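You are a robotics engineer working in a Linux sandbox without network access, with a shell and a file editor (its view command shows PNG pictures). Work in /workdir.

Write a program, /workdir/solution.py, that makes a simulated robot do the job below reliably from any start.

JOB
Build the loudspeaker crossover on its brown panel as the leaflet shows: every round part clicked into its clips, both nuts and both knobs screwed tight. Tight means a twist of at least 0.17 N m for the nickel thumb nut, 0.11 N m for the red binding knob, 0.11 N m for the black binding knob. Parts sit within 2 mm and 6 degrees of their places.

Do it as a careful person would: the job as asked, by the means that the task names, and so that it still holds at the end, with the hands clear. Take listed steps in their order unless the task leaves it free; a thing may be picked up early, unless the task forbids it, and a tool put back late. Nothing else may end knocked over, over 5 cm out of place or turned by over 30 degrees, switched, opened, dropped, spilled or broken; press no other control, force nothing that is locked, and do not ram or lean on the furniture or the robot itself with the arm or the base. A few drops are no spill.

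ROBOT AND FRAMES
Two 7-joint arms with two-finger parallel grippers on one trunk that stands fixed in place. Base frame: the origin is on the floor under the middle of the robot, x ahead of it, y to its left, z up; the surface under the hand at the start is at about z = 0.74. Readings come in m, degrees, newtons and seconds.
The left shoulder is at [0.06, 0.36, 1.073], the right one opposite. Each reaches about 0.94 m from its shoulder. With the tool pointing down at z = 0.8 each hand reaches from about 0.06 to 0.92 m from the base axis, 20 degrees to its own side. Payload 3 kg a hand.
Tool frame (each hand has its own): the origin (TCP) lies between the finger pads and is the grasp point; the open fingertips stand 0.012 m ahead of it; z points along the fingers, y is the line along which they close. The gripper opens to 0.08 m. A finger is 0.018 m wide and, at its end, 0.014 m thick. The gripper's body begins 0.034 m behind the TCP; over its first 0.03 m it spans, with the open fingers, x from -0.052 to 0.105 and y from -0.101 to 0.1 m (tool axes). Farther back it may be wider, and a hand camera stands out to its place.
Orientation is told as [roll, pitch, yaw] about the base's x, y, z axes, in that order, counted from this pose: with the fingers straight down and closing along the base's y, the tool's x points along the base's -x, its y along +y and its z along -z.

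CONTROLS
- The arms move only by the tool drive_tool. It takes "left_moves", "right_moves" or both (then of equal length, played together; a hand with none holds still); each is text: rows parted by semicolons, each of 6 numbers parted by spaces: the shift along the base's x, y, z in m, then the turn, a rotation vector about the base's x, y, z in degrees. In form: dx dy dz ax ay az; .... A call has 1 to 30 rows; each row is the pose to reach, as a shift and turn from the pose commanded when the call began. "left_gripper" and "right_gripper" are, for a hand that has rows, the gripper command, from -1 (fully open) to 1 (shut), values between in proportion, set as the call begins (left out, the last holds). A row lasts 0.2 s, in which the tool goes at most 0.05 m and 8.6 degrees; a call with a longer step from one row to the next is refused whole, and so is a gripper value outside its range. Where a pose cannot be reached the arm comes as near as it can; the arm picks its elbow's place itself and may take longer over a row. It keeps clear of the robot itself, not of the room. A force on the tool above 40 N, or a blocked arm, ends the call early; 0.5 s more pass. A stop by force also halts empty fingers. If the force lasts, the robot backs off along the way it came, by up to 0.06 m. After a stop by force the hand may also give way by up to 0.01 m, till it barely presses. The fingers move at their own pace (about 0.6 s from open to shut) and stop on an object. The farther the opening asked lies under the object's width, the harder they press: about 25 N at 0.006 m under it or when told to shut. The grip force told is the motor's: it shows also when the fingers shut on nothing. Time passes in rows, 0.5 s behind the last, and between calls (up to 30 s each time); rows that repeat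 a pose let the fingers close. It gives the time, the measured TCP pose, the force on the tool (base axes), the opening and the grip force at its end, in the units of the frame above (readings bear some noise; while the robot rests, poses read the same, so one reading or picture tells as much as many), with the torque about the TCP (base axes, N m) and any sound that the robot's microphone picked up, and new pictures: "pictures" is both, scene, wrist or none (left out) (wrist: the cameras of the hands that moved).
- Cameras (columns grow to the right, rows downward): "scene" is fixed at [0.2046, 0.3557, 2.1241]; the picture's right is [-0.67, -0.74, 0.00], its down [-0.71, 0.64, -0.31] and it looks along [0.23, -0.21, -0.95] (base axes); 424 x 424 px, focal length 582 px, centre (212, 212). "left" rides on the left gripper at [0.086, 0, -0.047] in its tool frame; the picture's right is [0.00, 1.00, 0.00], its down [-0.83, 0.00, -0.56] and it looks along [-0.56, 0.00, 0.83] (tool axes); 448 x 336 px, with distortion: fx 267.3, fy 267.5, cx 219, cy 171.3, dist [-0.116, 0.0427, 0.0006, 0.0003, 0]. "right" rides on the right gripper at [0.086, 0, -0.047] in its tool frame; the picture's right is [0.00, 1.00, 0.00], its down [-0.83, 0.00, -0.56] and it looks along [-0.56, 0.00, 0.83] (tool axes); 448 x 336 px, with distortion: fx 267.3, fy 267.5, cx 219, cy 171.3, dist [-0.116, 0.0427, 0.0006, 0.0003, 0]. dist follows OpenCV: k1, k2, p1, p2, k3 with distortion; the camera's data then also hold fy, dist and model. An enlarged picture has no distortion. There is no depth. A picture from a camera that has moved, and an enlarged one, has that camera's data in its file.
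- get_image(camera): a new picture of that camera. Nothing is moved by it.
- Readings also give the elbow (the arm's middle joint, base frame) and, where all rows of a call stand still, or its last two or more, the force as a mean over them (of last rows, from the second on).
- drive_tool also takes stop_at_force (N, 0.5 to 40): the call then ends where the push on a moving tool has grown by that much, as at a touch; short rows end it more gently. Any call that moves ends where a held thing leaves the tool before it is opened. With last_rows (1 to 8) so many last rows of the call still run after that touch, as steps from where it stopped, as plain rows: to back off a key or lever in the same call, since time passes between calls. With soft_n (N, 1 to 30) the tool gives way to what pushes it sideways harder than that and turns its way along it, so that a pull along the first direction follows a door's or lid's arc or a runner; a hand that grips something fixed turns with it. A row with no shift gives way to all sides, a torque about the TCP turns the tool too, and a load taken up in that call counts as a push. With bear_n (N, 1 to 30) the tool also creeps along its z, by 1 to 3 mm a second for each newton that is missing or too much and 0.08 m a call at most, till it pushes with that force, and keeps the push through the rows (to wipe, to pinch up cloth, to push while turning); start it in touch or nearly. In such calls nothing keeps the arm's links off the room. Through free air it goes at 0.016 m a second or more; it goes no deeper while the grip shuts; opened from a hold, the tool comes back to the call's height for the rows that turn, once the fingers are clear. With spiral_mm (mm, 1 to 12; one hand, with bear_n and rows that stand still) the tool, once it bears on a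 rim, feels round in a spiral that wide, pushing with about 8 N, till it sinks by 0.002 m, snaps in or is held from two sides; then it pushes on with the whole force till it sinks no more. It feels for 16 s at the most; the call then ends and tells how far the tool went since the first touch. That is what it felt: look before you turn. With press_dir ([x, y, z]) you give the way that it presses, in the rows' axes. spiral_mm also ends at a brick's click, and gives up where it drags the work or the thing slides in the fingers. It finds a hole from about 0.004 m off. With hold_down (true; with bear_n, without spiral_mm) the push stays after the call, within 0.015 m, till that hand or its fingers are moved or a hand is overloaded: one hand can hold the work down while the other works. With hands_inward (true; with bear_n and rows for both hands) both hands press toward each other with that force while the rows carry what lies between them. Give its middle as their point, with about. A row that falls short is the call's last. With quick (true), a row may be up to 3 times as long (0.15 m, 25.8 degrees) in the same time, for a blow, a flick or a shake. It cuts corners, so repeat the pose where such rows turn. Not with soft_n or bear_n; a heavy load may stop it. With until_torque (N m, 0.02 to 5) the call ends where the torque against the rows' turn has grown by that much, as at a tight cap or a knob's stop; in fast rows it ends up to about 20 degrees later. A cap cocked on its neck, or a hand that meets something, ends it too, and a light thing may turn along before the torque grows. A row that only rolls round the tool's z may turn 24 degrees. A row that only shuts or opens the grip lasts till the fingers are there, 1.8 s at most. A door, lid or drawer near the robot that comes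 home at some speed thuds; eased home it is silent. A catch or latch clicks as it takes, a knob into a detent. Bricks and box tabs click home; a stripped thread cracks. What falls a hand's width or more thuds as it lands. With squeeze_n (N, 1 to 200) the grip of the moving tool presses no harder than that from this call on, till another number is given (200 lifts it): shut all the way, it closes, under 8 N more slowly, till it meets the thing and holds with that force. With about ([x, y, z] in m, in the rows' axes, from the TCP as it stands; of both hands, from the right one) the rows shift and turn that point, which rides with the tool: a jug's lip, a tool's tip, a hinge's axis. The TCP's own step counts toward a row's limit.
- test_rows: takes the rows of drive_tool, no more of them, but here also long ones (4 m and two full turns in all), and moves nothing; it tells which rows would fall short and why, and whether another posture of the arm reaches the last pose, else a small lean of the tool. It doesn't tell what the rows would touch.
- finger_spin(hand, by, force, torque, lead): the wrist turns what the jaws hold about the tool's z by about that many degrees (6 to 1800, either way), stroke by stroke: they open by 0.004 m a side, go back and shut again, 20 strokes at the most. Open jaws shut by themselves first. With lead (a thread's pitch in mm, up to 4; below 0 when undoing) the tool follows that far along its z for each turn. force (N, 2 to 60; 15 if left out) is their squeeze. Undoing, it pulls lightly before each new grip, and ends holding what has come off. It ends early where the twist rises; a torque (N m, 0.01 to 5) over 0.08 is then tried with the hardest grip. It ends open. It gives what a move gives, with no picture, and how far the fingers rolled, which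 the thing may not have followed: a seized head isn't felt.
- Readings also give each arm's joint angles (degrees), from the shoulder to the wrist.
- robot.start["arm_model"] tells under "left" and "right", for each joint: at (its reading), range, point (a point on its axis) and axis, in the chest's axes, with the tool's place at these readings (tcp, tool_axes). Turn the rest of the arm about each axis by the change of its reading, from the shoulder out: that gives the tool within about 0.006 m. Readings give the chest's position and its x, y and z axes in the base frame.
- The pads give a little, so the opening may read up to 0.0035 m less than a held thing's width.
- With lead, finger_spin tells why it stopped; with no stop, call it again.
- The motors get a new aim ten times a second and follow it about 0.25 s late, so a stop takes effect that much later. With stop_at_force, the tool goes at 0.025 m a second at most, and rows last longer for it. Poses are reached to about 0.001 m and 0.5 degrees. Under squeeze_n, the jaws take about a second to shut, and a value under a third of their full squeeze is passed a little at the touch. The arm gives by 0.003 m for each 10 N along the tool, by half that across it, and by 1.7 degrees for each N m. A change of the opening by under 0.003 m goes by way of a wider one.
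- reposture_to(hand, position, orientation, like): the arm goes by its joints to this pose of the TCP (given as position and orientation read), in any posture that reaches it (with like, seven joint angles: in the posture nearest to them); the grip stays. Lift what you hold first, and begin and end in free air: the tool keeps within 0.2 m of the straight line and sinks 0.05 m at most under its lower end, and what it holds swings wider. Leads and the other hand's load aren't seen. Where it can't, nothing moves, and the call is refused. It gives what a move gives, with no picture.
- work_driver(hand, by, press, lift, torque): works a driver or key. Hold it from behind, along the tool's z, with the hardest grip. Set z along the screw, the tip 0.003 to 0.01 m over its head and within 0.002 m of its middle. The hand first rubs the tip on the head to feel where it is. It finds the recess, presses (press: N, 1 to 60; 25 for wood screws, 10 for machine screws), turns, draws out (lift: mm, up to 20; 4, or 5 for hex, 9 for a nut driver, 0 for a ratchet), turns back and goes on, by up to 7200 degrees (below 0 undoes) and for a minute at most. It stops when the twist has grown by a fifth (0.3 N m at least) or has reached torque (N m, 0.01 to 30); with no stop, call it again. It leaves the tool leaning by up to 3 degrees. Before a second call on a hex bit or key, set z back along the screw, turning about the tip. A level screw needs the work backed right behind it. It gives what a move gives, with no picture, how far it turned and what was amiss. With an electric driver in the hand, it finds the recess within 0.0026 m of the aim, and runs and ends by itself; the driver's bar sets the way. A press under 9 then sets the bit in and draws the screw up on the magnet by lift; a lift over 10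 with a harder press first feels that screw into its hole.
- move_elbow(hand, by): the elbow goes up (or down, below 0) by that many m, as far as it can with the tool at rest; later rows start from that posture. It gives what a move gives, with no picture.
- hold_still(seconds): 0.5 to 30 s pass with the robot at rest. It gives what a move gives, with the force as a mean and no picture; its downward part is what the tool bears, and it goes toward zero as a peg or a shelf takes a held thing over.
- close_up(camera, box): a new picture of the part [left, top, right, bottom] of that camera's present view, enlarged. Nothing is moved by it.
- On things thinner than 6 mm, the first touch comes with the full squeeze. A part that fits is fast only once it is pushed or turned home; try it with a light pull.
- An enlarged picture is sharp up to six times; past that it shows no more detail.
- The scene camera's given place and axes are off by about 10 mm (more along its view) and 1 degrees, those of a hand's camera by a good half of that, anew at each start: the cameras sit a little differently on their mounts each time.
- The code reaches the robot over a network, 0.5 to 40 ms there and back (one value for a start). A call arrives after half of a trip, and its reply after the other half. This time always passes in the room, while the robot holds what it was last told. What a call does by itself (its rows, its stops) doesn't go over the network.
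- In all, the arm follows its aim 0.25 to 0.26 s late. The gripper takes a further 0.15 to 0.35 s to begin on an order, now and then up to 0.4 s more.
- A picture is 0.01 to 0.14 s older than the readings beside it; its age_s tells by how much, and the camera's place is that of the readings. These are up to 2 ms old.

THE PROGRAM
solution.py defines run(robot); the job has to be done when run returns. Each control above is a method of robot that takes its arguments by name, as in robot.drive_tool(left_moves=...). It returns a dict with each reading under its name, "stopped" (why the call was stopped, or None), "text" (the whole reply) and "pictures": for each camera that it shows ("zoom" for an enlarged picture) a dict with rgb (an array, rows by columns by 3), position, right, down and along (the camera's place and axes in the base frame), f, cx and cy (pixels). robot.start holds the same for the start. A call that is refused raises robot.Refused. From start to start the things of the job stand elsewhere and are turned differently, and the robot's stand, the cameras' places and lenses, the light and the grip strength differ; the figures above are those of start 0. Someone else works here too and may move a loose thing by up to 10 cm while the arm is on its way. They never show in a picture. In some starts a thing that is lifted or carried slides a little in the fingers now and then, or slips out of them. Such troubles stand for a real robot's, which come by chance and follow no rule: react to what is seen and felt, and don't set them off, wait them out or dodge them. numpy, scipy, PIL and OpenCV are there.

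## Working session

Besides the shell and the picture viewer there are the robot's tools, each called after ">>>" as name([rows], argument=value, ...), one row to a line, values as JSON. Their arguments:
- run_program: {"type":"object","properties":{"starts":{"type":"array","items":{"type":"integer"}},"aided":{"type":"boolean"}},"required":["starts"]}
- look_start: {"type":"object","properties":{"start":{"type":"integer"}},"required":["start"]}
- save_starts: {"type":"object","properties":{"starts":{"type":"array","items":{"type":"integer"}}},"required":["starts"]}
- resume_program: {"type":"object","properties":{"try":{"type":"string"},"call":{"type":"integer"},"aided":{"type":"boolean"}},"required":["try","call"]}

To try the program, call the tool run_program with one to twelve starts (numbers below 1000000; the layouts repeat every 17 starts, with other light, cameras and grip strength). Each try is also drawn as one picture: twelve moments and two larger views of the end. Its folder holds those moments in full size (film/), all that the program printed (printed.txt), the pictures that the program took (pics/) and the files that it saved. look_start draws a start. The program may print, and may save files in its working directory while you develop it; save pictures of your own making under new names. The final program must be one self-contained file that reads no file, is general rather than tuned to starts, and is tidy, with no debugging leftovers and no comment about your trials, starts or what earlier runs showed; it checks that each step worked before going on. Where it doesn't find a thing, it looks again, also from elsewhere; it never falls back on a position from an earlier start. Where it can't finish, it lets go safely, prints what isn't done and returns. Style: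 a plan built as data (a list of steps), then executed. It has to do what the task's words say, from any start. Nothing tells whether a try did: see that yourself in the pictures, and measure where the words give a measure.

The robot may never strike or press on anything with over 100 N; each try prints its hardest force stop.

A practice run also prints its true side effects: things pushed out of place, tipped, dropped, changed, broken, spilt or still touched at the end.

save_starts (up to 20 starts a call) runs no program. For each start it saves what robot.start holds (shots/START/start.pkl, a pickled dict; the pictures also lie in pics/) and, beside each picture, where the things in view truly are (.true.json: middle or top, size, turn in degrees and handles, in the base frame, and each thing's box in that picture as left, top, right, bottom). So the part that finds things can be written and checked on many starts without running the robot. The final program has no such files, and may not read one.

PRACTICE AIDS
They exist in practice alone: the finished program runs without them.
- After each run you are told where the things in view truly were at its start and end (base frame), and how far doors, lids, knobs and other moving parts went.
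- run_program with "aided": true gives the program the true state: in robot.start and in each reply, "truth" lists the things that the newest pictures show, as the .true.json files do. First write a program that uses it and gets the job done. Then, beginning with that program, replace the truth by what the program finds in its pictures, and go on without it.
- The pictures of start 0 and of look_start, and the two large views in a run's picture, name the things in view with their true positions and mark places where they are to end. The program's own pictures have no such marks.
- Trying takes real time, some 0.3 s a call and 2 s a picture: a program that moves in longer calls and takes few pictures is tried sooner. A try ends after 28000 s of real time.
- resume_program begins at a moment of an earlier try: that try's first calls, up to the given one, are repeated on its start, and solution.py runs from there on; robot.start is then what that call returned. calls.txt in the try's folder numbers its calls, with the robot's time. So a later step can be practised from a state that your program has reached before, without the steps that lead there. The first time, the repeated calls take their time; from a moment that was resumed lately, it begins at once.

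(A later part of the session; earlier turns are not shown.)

View /workdir/v/a.png

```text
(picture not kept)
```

```bash
cd /workdir && for s in 9 16 3; do echo == $s; grep -v -e 'stroke' -e nudge -e ' hold ' -e STEP -e ' track ' runs/022_start$s/log.txt | cut -c1-200; done
```

```text
== 9
3/3 spot 0.84 [ 0.5585 -0.0555  0.754   0.0175]
45/22 calibrated left [559.4 -60.3 754.   -0.3  -3.1  -5.9  -6.1 -13.5   0.7   6.8] 2402 0.95 [-0.   0.7  0. ] [ 85.7   0.1 -47.5]
130/62 calibrated right [559.3 -60.4 754.   -0.3  -1.2  -1.4   3.4  -7.1   7.3 -12.3] 2309 0.92 [ 0.5 -1.   0.1] [ 85.9   0.2 -47.3]
171/77 tray 7861 [0.042 0.244] -1
171/77 found 17 of 17 [('green pow', 0.6)]
171/77 grasp left cost 3.3 [0.7734 0.2597 0.7541] [ 0.  0. -0.] -55.0 held [ 0. -0.  8.]
177/115 look green power resistor 0.8 moved [0.3 0.4 0.5] [-0.57  0.82  0.01] TRUE err [-0.3  0.2 -0.4] tilt 0
183/122 down False [-0.4 -0.3  0.6] [ 0.1 -0.5 -0.2]
208/146    drive_tool ['heard: snap'] snap
212/151 clip [-0.2 -0.1 -4.6] [-1.34  0.52 28.48] ['snap']
219/157 look green power resistor 0.63 moved [-0.6  0.9  1.4] [-0. -1. -0.] TRUE err [0.  2.1 1.4] tilt 1
223/157 inspect [0.1 1.  1.4] 0.1 ['snap']
223/157 TROUBLE the green power resistor does not sit in its place
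224/159 grasp left cost 1.7 [ 0.532  -0.1449  0.7704] [ 0. -0.  0.] -90.0 held [ 0. -0.  3.]
228/162 look green power resistor 0.67 moved [ 0.2 -0.8 -0.8] [-0.   -1.   -0.01] TRUE err [0.2 1.3 0.6] tilt 1
235/169 down False [-0.3 -0.2  0.4] [-0.9 -0.4  0. ]
246/183 clip [ 0.2  0.1 -0.8] [ 0.56  0.51 29.51] []
253/189 look green power resistor 0.73 moved [ 0.1 -0.3  0.1] [0. 1. 0.] TRUE err [-0.   0.9  0.1] tilt 1
257/189 inspect [-0.1 -0.6  0.1] 0.3 []
257/189 grasp left cost 13.8 [0.6156 0.2821 0.7562] [10.  0. -0.] -89.0 held [-2.  -0.   3.7]
263/195 look iron-cored coil 0.81 moved [ 0.4  0.3 -1. ] [1.   0.01 0.  ] TRUE err [ 0.   0.  -0.8] tilt 0
270/202 down False [ 0.1 -0.5  0.2] [-0.6  0.  -1.3]
273/205 rest 1.6 [ 0.4014 -0.1792  0.7556] [ 0. -0.  0.] -180.0
279/214    stop: stopped in row 5 (left hand): the force on the tool changed by as much as was asked; the commanded pose now lies on the row's line, as far along as th
281/216 grasp left cost 1.6 [ 0.3976 -0.1783  0.7555] [-0. -0.  0.] -90.0 held [ 0. -0.  3.]
286/220 look iron-cored coil 0.79 moved [-2.3  0.8 -0.2] [-0.   -1.   -0.01] TRUE err [0.3 0.4 0.3] tilt 0
293/228 down False [-0.2 -0.6  0.6] [0.4 0.3 0.4]
313/246    drive_tool ['heard: snap'] snap
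319/254 clip [-0.3 -0.   0.7] [-0.77  2.1  28.  ] ['snap']
326/260 look iron-cored coil 0.73 moved [-0.7  0.1  1. ] [0.   1.   0.01] TRUE err [-0.1  0.5  1. ] tilt 0
330/260 inspect [-0.1  0.7  1. ] 0.5 ['snap']
330/260 grasp right cost 4.2 [ 0.7156 -0.4102  0.7546] [-0.  1.  0.] 89.0 held [-0.  -0.  10.1]
336/268 look black post collar 0.27 moved [ 9.2  2.1 -3.6] [ 0.06 -0.09  0.99] TRUE err [-6.4  2.9 -3.1] tilt 0
352/275 search black post collar [ 0.7154 -0.4102  0.7445] (array([ 0.7833, -0.4166,  0.744 ]), array([0.045 , 0.0499, 0.9977]), np.float64(0.7583090662956238))
352/275 TROUBLE the black post collar is not where it was seen
353/279 grasp right cost 5.6 [ 0.7838 -0.4161  0.7548] [-3.  3.  0.] 58.0 held [ 0.   0.  10.8]
358/283 look black post collar 0.87 moved [ 0.8 -0.3  0.4] [-0.01 -0.02  1.  ] TRUE err [-0.9 -0.9  0.4] tilt 0
364/289 down False [-0.2 -0.2 -0.4] [0. 0. 0.]
391/314 slip [ 1.1  0.7 -0.6] [-1.96 -1.37  7.49]
398/320 look black post collar 0.6 moved [ 0.4  0.8 -0.9] [-0.03 -0.06  1.  ] TRUE err [ 0.   0.5 -0.9] tilt 0
402/320 inspect [ 0.3  0.5 -0.9] 4.0 []
402/320 grasp right cost 4.0 [ 0.631  -0.4282  0.7574] [-1. -0.  0.] 89.0 held [2. 0. 7.]
407/326 look black binding knob 0.79 moved [ 1.   0.5 -1.5] [0.   0.01 1.  ] 
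414/336 down False [-0.4 -0.3  0.9] [-0.2 -0.6 -1.3]
417/338 rest 1.6 [ 0.4017 -0.2401  0.7535] [ 0. -1.  0.] -0.0
423/346    stop: stopped in row 6 (right hand): the force on the tool changed by as much as was asked; the commanded pose now lies on the row's line, as far along as t
425/348 grasp right cost 2.0 [ 0.3993 -0.2407  0.7558] [ 0. -0.  0.] -0.0 held [0. 0. 7.]
429/351 look black binding knob 0.8 moved [0.6 0.5 0.3] [0.01 0.01 1.  ] 
434/358 down False [-0.4 -1.2 -0.2] [0.8 0.6 0.5]
459/379 start [-0.2 -0.8  7.1] [1.55 2.46 5.36] 
510/456 seated  32.0
515/467 tighten -37.5 False 0.14 
517/470 test -11.9 False 0.02 
519/472 test -11.9 False 0.02 
521/473 test -4.0 True -0.01 
523/474 test -0.6 True -0.02 
532/479 time_s: 479.3
left_position: [0.3288, 0.5022, 1.0243]
left_orientation: [0.0, 0.1, -0.1]
left_wrist_force: [0.2, -0.1, 0.4]
left_mean force: [0.34, 0.04, -0.07]
left_torque: [0.0, 0.0, -0.01]
left_grip_width: 0.0299
left_finger_force: 0.1
left_joint angles: [-58.3, -48.7, 30.8, 163.0, 25.3, 63.8, -48.9]
left_elbow: [-0.0046, 0.1757, 1.334]
right_position: [0.6145, -0.1675, 0.7783]
right_orientation: [0.1, -0.7, 157.5]
right_wrist_force: [-3.7, 0.0, 1.0]
right_mean force: [-2.45, 0.9, 0.26]
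right_torque: [0.13, -0.08, 0.12]
right_grip_width: 0.0167
right_finger_force: 31.7
right_joint angles: [-33.8, 55.8, 54.4, 112.4, -62.5, 48.9, -100.9]
right_elbow: [0.3372, -0.466, 1.2078]
right joints allow a turn about the tool's z of: [290.0, -110.0]
chest position: [-0.0001, 0.0001, 1.0731]
chest axes: [[1.0, 0.0, 0.0001], [0.0, 1.0, 0.0], [-0.0001, 0.0, 1.0]]
537/498 elbow [0.2903, -0.327, 1.3007] [3.0, 31.2, 15.6, 118.4, -14.4, 32.4, -68.8] None
541/500 look black binding knob 0.77 moved [-0.7 -1.   0.1] [-0.01  0.02  1.  ] 
545/500 inspect [ 0.1 -0.1  0.1] 1.1 []
545/500 grasp right cost 2.4 [ 0.7257 -0.2209  0.7675] [-2. 21.  0.] -5.0 held [-0.  -0.   5.5]
549/506 look large air coil 0.88 moved [ 0.1 -0.1  0.8] [0.35 0.02 0.94] TRUE err [-1.2 -0.2  1.2] tilt 22
554/512 down False [ 1.2 -1.4  1. ] [ 0.7  0.7 -0.8]
591/552 slip [-0.6  0.   0.9] [ 0.48 -1.35  4.58]
598/559 look large air coil 0.87 moved [ 0.  -0.3 -0.3] [-0.03 -0.01  1.  ] TRUE err [-0.1 -0.9 -0.3] tilt 0
602/559 inspect [-0.1 -0.4 -0.3] 1.9 []
602/559 grasp right cost 3.8 [ 0.6058 -0.2634  0.7717] [-1. -2.  0.] 81.0 held [-0.   0.   8.5]
607/564 look clamp disc 0.91 moved [ 0.7  0.2 -0.9] [ 0.    0.02 -1.  ] TRUE err [-0.3 -0.3  0.2] tilt 0
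612/569 down False [0.3 0.5 0.5] [-0.6  0.3  0.1]
636/591 slip [-0.1 -0.4  2.4] [ 0.16 -1.54  6.34]
643/597 look clamp disc 0.86 moved [-0.4 -0.6  0.1] [-0.02 -0.    1.  ] TRUE err [-0.4 -1.3  0.6] tilt 0
647/597 inspect [-0.1 -0.8  0.1] 1.3 []
647/597 grasp right cost 1.2 [ 0.691  -0.0685  0.7566] [ 1.  1. -0.] 32.0 held [-0.   0.   8.6]
652/602 look nickel thumb nut 0.91 moved [ 0.8 -0.1 -0.6] [ 0. -0.  1.] TRUE err [-0.2 -0.4  0.4] tilt 0
656/607 down False [ 0.8 -0.9  0.8] [-0.9  0.  -0.4]
678/625 start [0.1 0.4 6.3] [-4.87 -2.34  5.49] TRUE [0.606, 0.027, 0.798] yaw -126.0 tilt 0
735/708 seated TRUE [0.606, 0.026, 0.792] yaw -131.0 tilt 0 31.7
745/720 tighten -36.1 False 0.18 TRUE [0.605, 0.027, 0.792] yaw -153.0 tilt 0
747/722 test -11.1 False 0.11 TRUE [0.605, 0.027, 0.792] yaw -153.0 tilt 0
749/724 test -10.5 False 0.19 TRUE [0.605, 0.027, 0.792] yaw -153.0 tilt 0
751/727 test -11.1 False 0.16 TRUE [0.605, 0.027, 0.792] yaw -154.0 tilt 0
753/729 test -10.9 False 0.07 TRUE [0.605, 0.027, 0.792] yaw -155.0 tilt 0
762/734 time_s: 733.9
left_position: [0.3289, 0.5023, 1.0243]
left_orientation: [0.0, 0.1, -0.1]
left_wrist_force: [-1.1, 0.4, -0.9]
left_mean force: [0.31, 0.16, -0.02]
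left_torque: [0.0, -0.06, 0.02]
left_grip_width: 0.0299
left_finger_force: 0.1
left_joint angles: [-57.8, -48.4, 30.2, 163.1, 24.8, 63.5, -48.5]
left_elbow: [-0.0048, 0.1769, 1.3323]
right_position: [0.6044, 0.0269, 0.8021]
right_orientation: [0.0, -0.3, 153.9]
right_wrist_force: [-2.0, 4.4, 0.2]
right_mean force: [-2.35, 1.99, 0.54]
right_torque: [0.03, -0.06, 0.11]
right_grip_width: 0.0227
right_finger_force: 32.0
right_joint angles: [10.7, 46.4, 27.7, 97.4, -28.8, 43.6, -101.6]
right_elbow: [0.3262, -0.274, 1.2398]
right joints allow a turn about the tool's z of: [260.0, -120.0]
chest position: [-0.0001, 0.0002, 1.0731]
chest axes: [[1.0, 0.0, 0.0001], [0.0, 1.0, -0.0001], [-0.0001, 0.0001, 1.0]]
769/739 seated TRUE [0.605, 0.027, 0.792] yaw -156.0 tilt 0 31.9
774/746 tighten -36.3 False 0.28 TRUE [0.605, 0.027, 0.792] yaw -157.0 tilt 0
776/749 test -11.2 False 0.13 TRUE [0.605, 0.027, 0.792] yaw -157.0 tilt 0
778/751 test -10.9 False -0.06 TRUE [0.605, 0.027, 0.792] yaw -158.0 tilt 0
780/753 test -5.3 True -0.05 TRUE [0.605, 0.027, 0.792] yaw -158.0 tilt 0
782/754 test -0.8 True -0.03 TRUE [0.605, 0.027, 0.792] yaw -158.0 tilt 0
791/760 time_s: 759.9
left_position: [0.3291, 0.5022, 1.0242]
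left_orientation: [0.0, 0.1, -0.1]
left_wrist_force: [-0.3, 0.0, 0.2]
left_mean force: [-0.33, -0.24, 0.05]
left_torque: [0.02, -0.02, 0.01]
left_grip_width: 0.0299
left_finger_force: 0.0
left_joint angles: [-57.8, -48.4, 30.2, 163.1, 24.8, 63.5, -48.4]
left_elbow: [-0.0048, 0.1769, 1.3323]
right_position: [0.6065, 0.0257, 0.8026]
right_orientation: [-0.2, 0.0, 173.4]
right_wrist_force: [2.3, 2.6, -2.3]
right_mean force: [0.13, 1.5, -1.63]
right_torque: [-0.16, 0.03, 0.03]
right_grip_width: 0.0232
right_finger_force: 32.6
right_joint angles: [8.0, 47.5, 30.7, 97.1, -32.3, 44.4, -119.3]
right_elbow: [0.3328, -0.2779, 1.2339]
right joints allow a turn about the tool's z of: [280.0, -100.0]
chest position: [0.0001, 0.0001, 1.0731]
chest axes: [[1.0, 0.0, -0.0001], [0.0, 1.0, 0.0], [0.0001, 0.0, 1.0]]
796/779 elbow [0.2955, -0.2461, 1.2682] [21.4, 39.3, 15.5, 98.9, -13.6, 43.5, -78.5] None
800/782 look nickel thumb nut 0.88 moved [ 0.5 -0.5 -0.3] [ 0.01 -0.    1.  ] TRUE err [-0.3 -0.4  0.2] tilt 0
804/782 inspect [ 0.   0.1 -0.3] 0.6 []
811/787 spot 0.76 [ 0.5585 -0.061   0.754  -0.0349]
811/787 spot again [ 0.0001  0.0009  0.     -0.0205]
812/790 END done 7 real 1483 panel [ 0.5585 -0.0617  0.754  -0.0138]
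== 16
3/3 spot 0.82 [ 0.561  -0.014   0.754   0.0175]
45/23 calibrated left [560.2 -10.1 754.   -1.1   0.2  -3.7  -0.6  -4.9   6.9   2.1] 2463 0.96 [-0.9 -0.6  0.1] [ 85.9  -0.2 -47.7]
130/64 calibrated right [560.3 -10.1 754.    0.7  -3.1   0.1   4.8   3.2  -6.7  -5.3] 2207 0.92 [ 0.8  1.4 -0. ] [ 85.8  -0.  -47.5]
171/81 tray 7559 [0.034 0.262] -3
171/81 found 17 of 17 []
171/81 grasp right cost 2.3 [ 0.4255 -0.0078  0.7545] [ 0. -1.  0.] 30.0 held [-0. -0.  7.]
175/115 look green power resistor 0.71 moved [ 0.   1.  -1.3] [ 0.86  0.5  -0.01] TRUE err [ 0.6  0.3 -0.8] tilt 0
181/122 down False [1.2 0.1 0.8] [ 0.2  0.3 -0.2]
205/142    drive_tool ['heard: snap'] snap
211/150 clip [-0.4  0.4 -4.9] [-2.39 -1.54 29.03] ['snap']
218/156 look green power resistor 0.76 moved [-0.   1.1 -0.4] [ 0.    1.   -0.01] TRUE err [-0.1  0.8 -0.4] tilt 1
222/156 inspect [ 0.1  1.1 -0.4] 0.4 ['snap']
222/156 grasp left cost 15.4 [0.6769 0.3548 0.7547] [ 0. -0.  0.] -71.0 held [-2. -0.  3.]
227/162 look iron-cored coil 0.8 moved [-0.1  0.   0. ] [-0.95 -0.32 -0.  ] TRUE err [ 0.4 -0.1 -0.3] tilt 0
233/169    stop: stopped in row 5 (left hand): the force on the tool changed by as much as was asked; the commanded pose now lies on the row's line, as far along as th
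233/169 down True [-0.9 -0.1 -9.6] [-0.2  0.2  0.7]
233/169 TROUBLE the fingers met something beside the iron-cored coil
234/170 grasp left cost 15.0 [0.6806 0.3558 0.7611] [-9. -3.  0.] 19.0 held [4.  0.  9.5]
239/174 look iron-cored coil 0.85 moved [ 0.1  0.4 -0. ] [-0.94 -0.33  0.01] TRUE err [ 0.5  0.3 -0.3] tilt 0
245/181 down False [ 0.4 -0.3  0.9] [0.  0.3 0.5]
267/202    drive_tool ['heard: snap'] snap
273/210 clip [ 0.  -0.1 -1.6] [ 0.83 -0.75 27.41] ['snap']
280/216 look iron-cored coil 0.81 moved [ 0.3 -0.1 -0.1] [-0.  1.  0.] TRUE err [ 0.2 -0.6 -0.1] tilt 9
284/216 inspect [-0.  -0.3 -0.1] 0.4 ['snap']
284/216 grasp right cost 5.7 [ 0.7362 -0.1163  0.7545] [-2. -1.  0.] -29.0 held [-0.   0.  10.8]
289/224 look black post collar 0.88 moved [ 0.5  0.2 -0.5] [-0.04  0.02  1.  ] TRUE err [ 1.  -0.3 -0.8] tilt 0
294/229 down False [-0.9  0.3  0.4] [-0.1 -0.1 -0.2]
326/259 slip [ 1.7 -0.1 -0.9] [-2.64 -0.03  6.9 ]
333/264 look black post collar 0.63 moved [-0.1 -0.   0.3] [-0.03  0.02  1.  ] TRUE err [-0.1 -0.   0.3] tilt 0
337/264 inspect [-0.4  0.2  0.3] 2.2 ['snap']
337/264 grasp right cost 2.1 [ 0.4426 -0.0601  0.7566] [-0. -0.  0.] 10.0 held [-0.  0.  7.]
341/268 look black binding knob 0.8 moved [ 0.   0.3 -0.9] [0.   0.03 1.  ] 
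346/275 down False [-0.4 -1.1 -0.4] [-0.6 -0.8 -0.5]
369/296 start [ 0.4 -0.1  5.7] [-0.88 -1.55  5.02] 
423/375 seated  23.0
428/384 tighten -39.3 False 0.11 
430/385 test -2.5 True -0.11 
432/386 test -0.5 True -0.07 
434/387 test -0.3 True -0.06 
436/388 test -0.0 True -0.03 
445/393 time_s: 393.0
left_position: [0.3319, 0.4972, 1.0206]
left_orientation: [-0.1, -0.1, 0.0]
left_wrist_force: [-0.4, -0.5, -0.1]
left_mean force: [-0.07, -0.07, 0.02]
left_torque: [0.02, 0.0, 0.01]
left_grip_width: 0.0303
left_finger_force: 0.1
left_joint angles: [-50.7, -46.0, 24.5, 163.9, 20.1, 60.9, -43.2]
left_elbow: [-0.0239, 0.2039, 1.3445]
right_position: [0.6159, -0.1159, 0.7784]
right_orientation: [0.0, -0.2, -163.9]
right_wrist_force: [-0.4, 0.3, 0.8]
right_mean force: [-0.21, -0.22, 0.09]
right_torque: [-0.03, 0.04, 0.07]
right_grip_width: 0.017
right_finger_force: 23.0
right_joint angles: [-31.6, 63.9, 60.5, 107.6, -69.8, 56.4, -133.3]
right_elbow: [0.3553, -0.4528, 1.175]
right joints allow a turn about the tool's z of: [320.0, -70.0]
chest position: [0.0, -0.0002, 1.0729]
chest axes: [[1.0, 0.0, 0.0], [0.0, 1.0, 0.0], [0.0, 0.0, 1.0]]
450/412 elbow [0.2991, -0.3082, 1.2921] [7.1, 33.8, 16.5, 113.7, -15.5, 34.7, -125.2] None
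455/416 look black binding knob 0.77 moved [ 0.   0.2 -0.1] [0.01 0.01 1.  ] 
459/416 inspect [ 0.1  0.1 -0.1] 0.4 ['snap']
459/416 grasp right cost 1.3 [ 0.7752 -0.3143  0.7583] [-1. -1.  0.] -26.0 held [-0.   0.   5.5]
463/422 look large air coil 0.89 moved [-0.1  0.1  0.1] [ 0.03 -0.02 -1.  ] TRUE err [ 0.3 -0.2 -0.1] tilt 0
468/429 down False [-0.3 -0.6  0.5] [ 0.4 -0.2 -0.3]
471/433 TROUBLE the fingers shut to 0 mm, not on the large air coil
472/434 grasp right cost 1.6 [ 0.7749 -0.3149  0.7584] [-0.  0.  0.] 30.0 held [0.  0.  5.5]
476/438 look large air coil 0.77 moved [61.3 18.5  1.2] [ 0.06  0.01 -1.  ] TRUE err [0.2 0.7 1.1] tilt 0
483/447 down False [-0.2 -0.6 -0.3] [-0.8 -0.6  0.5]
524/491 slip [0.4 0.1 0.8] [-0.15 -1.69  3.98]
531/497 look large air coil 0.9 moved [ 0.4 -0.3  0. ] [-0.03 -0.01  1.  ] TRUE err [ 0.5 -0.1  0. ] tilt 0
535/497 inspect [ 0.4 -0.   0. ] 1.6 ['snap']
535/497 grasp right cost 4.3 [ 0.4777 -0.2228  0.7711] [-0. -0.  0.] -2.0 held [-0.  -0.   8.5]
539/502 look clamp disc 0.96 moved [-0.6  0.5  0.2] [ 0.01 -0.   -1.  ] TRUE err [0.1 0.7 0.8] tilt 0
545/508 down False [-0.7  0.1 -0. ] [ 0.6 -0.6 -0.3]
573/534 slip [-0.4  0.3  0.8] [-3.44 -1.34  6.17]
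580/541 look clamp disc 0.88 moved [-0.6  0.2 -0.2] [-0.02 -0.    1.  ] TRUE err [-0.3  0.3  0.3] tilt 0
584/541 inspect [-0.4  0.3 -0.2] 1.4 ['snap']
584/541 grasp right cost 4.0 [ 0.4237 -0.2277  0.7691] [ 0. -3.  0.] 10.0 held [-0.   0.   9.3]
588/546 look nickel thumb nut 0.9 moved [-0.9  0.1  0.1] [0.02 0.   1.  ] TRUE err [0.2 0.5 1. ] tilt 0
593/552 down False [ 0.3 -0.4 -0.3] [-0.5 -0.1  0.2]
615/572 start [ 0.3 -0.1  5.9] [-1.2  -3.35  7.84] TRUE [0.606, 0.078, 0.798] yaw -90.0 tilt 0
663/647 seated TRUE [0.606, 0.078, 0.792] yaw -94.0 tilt 0 23.1
669/658 tighten -36.4 False 0.06 TRUE [0.606, 0.078, 0.792] yaw -112.0 tilt 0
671/661 test -10.9 False 0.18 TRUE [0.606, 0.078, 0.792] yaw -113.0 tilt 0
673/664 test -10.7 False 0.11 TRUE [0.606, 0.078, 0.792] yaw -113.0 tilt 0
675/666 test -9.8 False -0.01 TRUE [0.606, 0.078, 0.792] yaw -113.0 tilt 0
677/668 test -6.2 True -0.02 TRUE [0.606, 0.078, 0.792] yaw -114.0 tilt 0
686/673 time_s: 672.8
left_position: [0.3319, 0.4972, 1.0206]
left_orientation: [-0.1, -0.1, 0.0]
left_wrist_force: [-0.4, -0.3, -0.4]
left_mean force: [0.31, 0.24, -0.14]
left_torque: [0.01, -0.03, -0.03]
left_grip_width: 0.0303
left_finger_force: 0.0
left_joint angles: [-50.1, -45.8, 24.0, 163.9, 19.6, 60.8, -42.8]
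left_elbow: [-0.0238, 0.2055, 1.3519]
right_position: [0.6064, 0.0779, 0.8021]
right_orientation: [0.0, -0.1, 128.1]
right_wrist_force: [-3.3, 1.1, 1.4]
right_mean force: [-2.4, 1.25, 0.52]
right_torque: [-0.07, 0.09, 0.06]
right_grip_width: 0.0234
right_finger_force: 23.4
right_joint angles: [27.3, 47.9, 13.6, 89.1, -14.2, 44.8, -81.4]
right_elbow: [0.3091, -0.2085, 1.2258]
right joints allow a turn about the tool's z of: [230.0, -140.0]
chest position: [-0.0001, -0.0002, 1.0729]
chest axes: [[1.0, 0.0, 0.0001], [0.0, 1.0, 0.0], [-0.0001, 0.0, 1.0]]
691/690 elbow [0.2821, -0.201, 1.2491] [34.3, 42.8, 5.2, 91.0, -4.5, 46.0, -35.1] None
695/693 look nickel thumb nut 0.91 moved [-0.3 -0.5 -0.2] [0.01 0.01 1.  ] TRUE err [-0.1 -0.3  0.3] tilt 0
699/693 inspect [-0.3 -0.2 -0.2] 0.7 ['snap']
706/698 spot 0.74 [ 0.56   -0.0105  0.754  -0.0349]
706/698 spot again [-0.     -0.0004  0.     -0.0327]
707/702 END done 7 real 1365 panel [ 0.56   -0.01    0.754  -0.0008]
== 3
3/4 spot 0.82 [0.608  0.147  0.754  0.0349]
45/25 calibrated left [609.8 139.9 754.   -0.4  -3.2  -1.9   2.8 -10.1  -6.4  10. ] 2432 0.95 [1.  0.1 0.3] [ 85.8  -0.2 -47.5]
130/66 calibrated right [609.8 139.8 754.    1.1  -4.8  -1.2 -17.    4.8  -1.5 -12.1] 2504 0.93 [-1.4 -0.5 -0. ] [ 84.   -0.1 -44.8]
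171/82 tray 7865 [0.04  0.246] 0
171/82 found 17 of 17 [('green pow', 0.62), ('blue film', 0.57)]
171/82 grasp right cost 3.7 [0.4824 0.1984 0.7555] [-0. -0.  0.] 121.0 held [ 0.  -0.   9.5]
175/115 look green power resistor 0.07 moved [ -0.9 -25.5   0.4] [-0.5   0.86  0.  ] TRUE err [ 9.5 42.9 -0.6] tilt 160
191/123 search green power resistor [0.4825 0.1984 0.746 ] (array([0.4716, 0.1301, 0.7471]), array([ 0.4833, -0.8754, -0.013 ]), np.float64(0.6492519974708557))
191/123 TROUBLE the green power resistor is not where it was seen
192/125 grasp right cost 2.2 [0.4716 0.13   0.7541] [ 1.  0. -0.] 119.0 held [-0.  0.  7.]
196/128 look green power resistor 0.75 moved [ 0.6 -0.2  0.2] [ 0.49 -0.87  0.01] TRUE err [ 0.2 -0.1  0.2] tilt 160
200/133 down False [ 0.1 -1.7  0.6] [ 0.5 -0.3  0.6]
220/150    drive_tool ['heard: snap'] snap
230/163 clip [-0.3  0.7 -6.3] [-3.63 -2.15 28.28] ['snap']
237/169 look green power resistor 0.78 moved [-0.3  0.3 -0.1] [-0.  1. -0.] TRUE err [-0.2  0.4 -0.1] tilt 155
241/169 inspect [-0.2  0.6 -0.1] 0.1 ['snap']
241/169 grasp left cost 5.1 [0.7445 0.3171 0.7692] [ 0.  0. -0.] -48.0 held [ 0.  -0.   5.5]
246/176 look iron-cored coil 0.81 moved [0.2 0.7 0.1] [-0.67  0.74  0.01] TRUE err [-0.4  0.9 -0.2] tilt 0
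252/183 down False [ 0.  -0.2  0.6] [-0.1 -0.4 -0.7]
274/203    drive_tool ['heard: snap'] snap
280/211 clip [ 0.2  0.1 -7. ] [-0.65 -0.59 20.94] ['snap']
287/218 look iron-cored coil 0.76 moved [-0.1  0.1  0.4] [-0.    1.    0.01] TRUE err [0.  0.6 0.4] tilt 0
291/218 inspect [0.1 0.3 0.4] 0.4 ['snap']
291/218 grasp left cost 3.5 [0.7659 0.1955 0.7541] [-1. -0.  0.] -57.0 held [ 0.  -0.  10.1]
297/223 look black post collar 0.84 moved [ 0.1  0.2 -0.5] [-0.02  0.03  1.  ] TRUE err [ 0.1  0.6 -0.5] tilt 0
302/228 down False [ 0.1 -0.1 -0.1] [-0.7 -0.2 -0.7]
330/255 slip [ 0.8 -0.1 -0.3] [-1.01  1.95  7.59]
337/260 look black post collar 0.66 moved [ 0.2  0.  -0.1] [-0.04  0.04  1.  ] TRUE err [-0.6  0.8 -0.1] tilt 0
341/260 inspect [ 0.1  0.  -0.1] 3.0 ['snap']
341/260 grasp left cost 2.1 [0.4527 0.076  0.756 ] [-0. -1.  0.] -26.0 held [0. 0. 7.]
346/266 look black binding knob 0.83 moved [ 0.5 -0.4 -0.6] [0.02 0.   1.  ] TRUE err [ 0.3 -0.4 -0.5] tilt 0
351/272 down False [ 1.9 -0.2  0.7] [ 0.2 -0.2  0.6]
376/294 start [-0.  -0.5  6.3] [-1.35 -1.27  5.46] TRUE [0.666, 0.034, 0.777] yaw -94.0 tilt 0
432/378 seated TRUE [0.665, 0.034, 0.771] yaw -101.0 tilt 0 26.8
438/387 tighten -36.3 False 0.12 TRUE [0.665, 0.034, 0.771] yaw -107.0 tilt 0
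440/389 test -4.2 True -0.05 TRUE [0.664, 0.034, 0.771] yaw -108.0 tilt 0
442/390 test -0.5 True -0.04 TRUE [0.664, 0.034, 0.771] yaw -108.0 tilt 0
444/390 test -0.3 True -0.06 TRUE [0.664, 0.034, 0.771] yaw -108.0 tilt 0
446/391 test -0.3 True 0.0 TRUE [0.664, 0.034, 0.771] yaw -108.0 tilt 0
455/396 time_s: 396.5
left_position: [0.6631, 0.0341, 0.7783]
left_orientation: [0.0, -0.1, -7.8]
left_wrist_force: [-0.5, 0.5, 1.0]
left_mean force: [-0.32, 0.62, 0.55]
left_torque: [0.03, 0.02, 0.13]
left_grip_width: 0.0171
left_finger_force: 27.5
left_joint angles: [3.9, 52.3, 28.6, 91.4, -32.6, 44.7, 38.9]
left_elbow: [0.3491, 0.3023, 1.2072]
right_position: [0.3289, -0.4985, 1.0219]
right_orientation: [-0.2, -0.1, 0.0]
right_wrist_force: [-0.3, 0.2, -0.1]
right_mean force: [0.02, 0.02, 0.17]
right_torque: [-0.01, -0.01, 0.0]
right_grip_width: 0.0198
right_finger_force: 0.2
right_joint angles: [-21.7, -43.5, -5.7, 164.9, -4.8, 58.3, -23.3]
right_elbow: [-0.0901, -0.314, 1.3599]
left joints allow a turn about the tool's z of: [260.0, -120.0]
chest position: [-0.0001, -0.0002, 1.0731]
chest axes: [[1.0, 0.0, 0.0], [0.0, 1.0, 0.0], [0.0, 0.0, 1.0]]
460/414 elbow [0.3119, 0.2457, 1.2485] [21.9, 43.3, 7.2, 94.7, -6.8, 42.2, -15.3] None
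464/417 look black binding knob 0.71 moved [-1.3 -0.5  0. ] [-0.    0.02  1.  ] TRUE err [ 0.2 -0.4  0. ] tilt 0
468/417 inspect [ 0.3 -0.3  0. ] 1.3 ['snap']
468/417 grasp left cost 2.7 [0.7657 0.025  0.7585] [ 1. -1.  0.] -57.0 held [-0.   0.   5.5]
472/422 look large air coil 0.87 moved [ 0.4 -0.2 -0.5] [-0.03  0.02  1.  ] TRUE err [ 0.2 -0.2 -0.5] tilt 0
478/430 down False [-0.1  0.2 -0.3] [ 0.1 -0.3 -0.1]
515/470 slip [-0.8  0.2  1.3] [-0.88  0.91  4.83]
522/476 look large air coil 0.88 moved [-0.4 -0.4  0.4] [-0.03  0.01  1.  ] TRUE err [0.1 0.4 0.4] tilt 0
526/476 inspect [-0.3 -0.6  0.4] 1.7 ['snap']
526/476 grasp left cost 4.6 [ 0.6564 -0.0631  0.7707] [-0. -1.  0.] -147.0 held [0.  0.  8.5]
531/482 look clamp disc 0.86 moved [ 0.5 -0.4 -0.4] [-0.01 -0.03 -1.  ] TRUE err [ 0.1 -0.6 -0.2] tilt 0
537/488 down False [-0.7  0.1  0.8] [-0.5  0.9 -0.4]
564/514 slip [-0.   0.7  2.3] [-2.45  0.71  6.46]
571/520 look clamp disc 0.85 moved [-0.1  0.3 -0.7] [-0.02  0.02  1.  ] TRUE err [ 0.   0.3 -0.2] tilt 0
575/520 inspect [-0.1  0.6 -0.7] 1.7 ['snap']
575/520 grasp left cost 4.3 [ 0.5457 -0.087   0.7698] [ 1. -1.  0.] -22.0 held [-0.  0. 10.]
579/526 look nickel thumb nut 0.9 moved [-0.9  0.8  0.3] [ 0.03 -0.01  1.  ] TRUE err [-1.1  0.9  1.1] tilt 0
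585/532 down False [ 0.5 -0.1  0.2] [-0.7 -0.7 -0.1]
607/552 start [0.2 0.8 5.6] [0.24 1.94 5.23] TRUE [0.656, 0.228, 0.798] yaw -90.0 tilt 0
667/638 seated TRUE [0.655, 0.228, 0.792] yaw -93.0 tilt 0 28.5
672/646 tighten -34.4 False 0.12 TRUE [0.655, 0.228, 0.792] yaw -109.0 tilt 0
674/648 test -5.6 True -0.03 TRUE [0.655, 0.228, 0.792] yaw -111.0 tilt 0
676/650 test -0.3 True 0.08 TRUE [0.655, 0.228, 0.792] yaw -111.0 tilt 0
678/650 test -0.4 True 0.0 TRUE [0.655, 0.228, 0.792] yaw -112.0 tilt 0
680/651 test -0.3 True 0.02 TRUE [0.655, 0.228, 0.792] yaw -112.0 tilt 0
689/656 time_s: 656.4
left_position: [0.6557, 0.2284, 0.8027]
left_orientation: [0.0, -0.1, 37.8]
left_wrist_force: [-2.0, 1.4, 0.3]
left_mean force: [-1.98, 2.24, 0.13]
left_torque: [-0.01, -0.09, 0.05]
left_grip_width: 0.023
left_finger_force: 28.5
left_joint angles: [18.9, 34.3, -6.3, 113.2, 6.3, 32.7, 46.1]
left_elbow: [0.2942, 0.2863, 1.2883]
right_position: [0.3289, -0.4983, 1.0218]
right_orientation: [-0.2, -0.1, 0.0]
right_wrist_force: [0.1, 0.1, -0.4]
right_mean force: [-0.09, 0.15, -0.02]
right_torque: [-0.03, 0.03, 0.02]
right_grip_width: 0.0198
right_finger_force: 0.0
right_joint angles: [-21.6, -43.5, -5.8, 164.9, -4.8, 58.3, -23.3]
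right_elbow: [-0.0899, -0.3095, 1.3586]
left joints allow a turn about the tool's z of: [290.0, -100.0]
chest position: [-0.0002, -0.0002, 1.0731]
chest axes: [[1.0, 0.0, 0.0001], [0.0, 1.0, 0.0], [-0.0001, 0.0, 1.0]]
694/666 elbow [0.2814, 0.3231, 1.3092] [6.8, 29.9, 5.8, 114.2, -5.3, 35.9, -6.2] None
698/668 look nickel thumb nut 0.86 moved [ 0.1  0.  -0.2] [0.02 0.01 1.  ] TRUE err [0.4 0.2 0.3] tilt 0
702/668 inspect [-0.1 -0.  -0.2] 1.2 ['snap']
709/673 spot 0.71 [ 0.608   0.1405  0.754  -0.0349]
709/673 spot again [-0.0011  0.0001  0.     -0.0297]
710/676 END done 7 real 1334 panel [ 0.6087  0.14    0.754  -0.0059]
```

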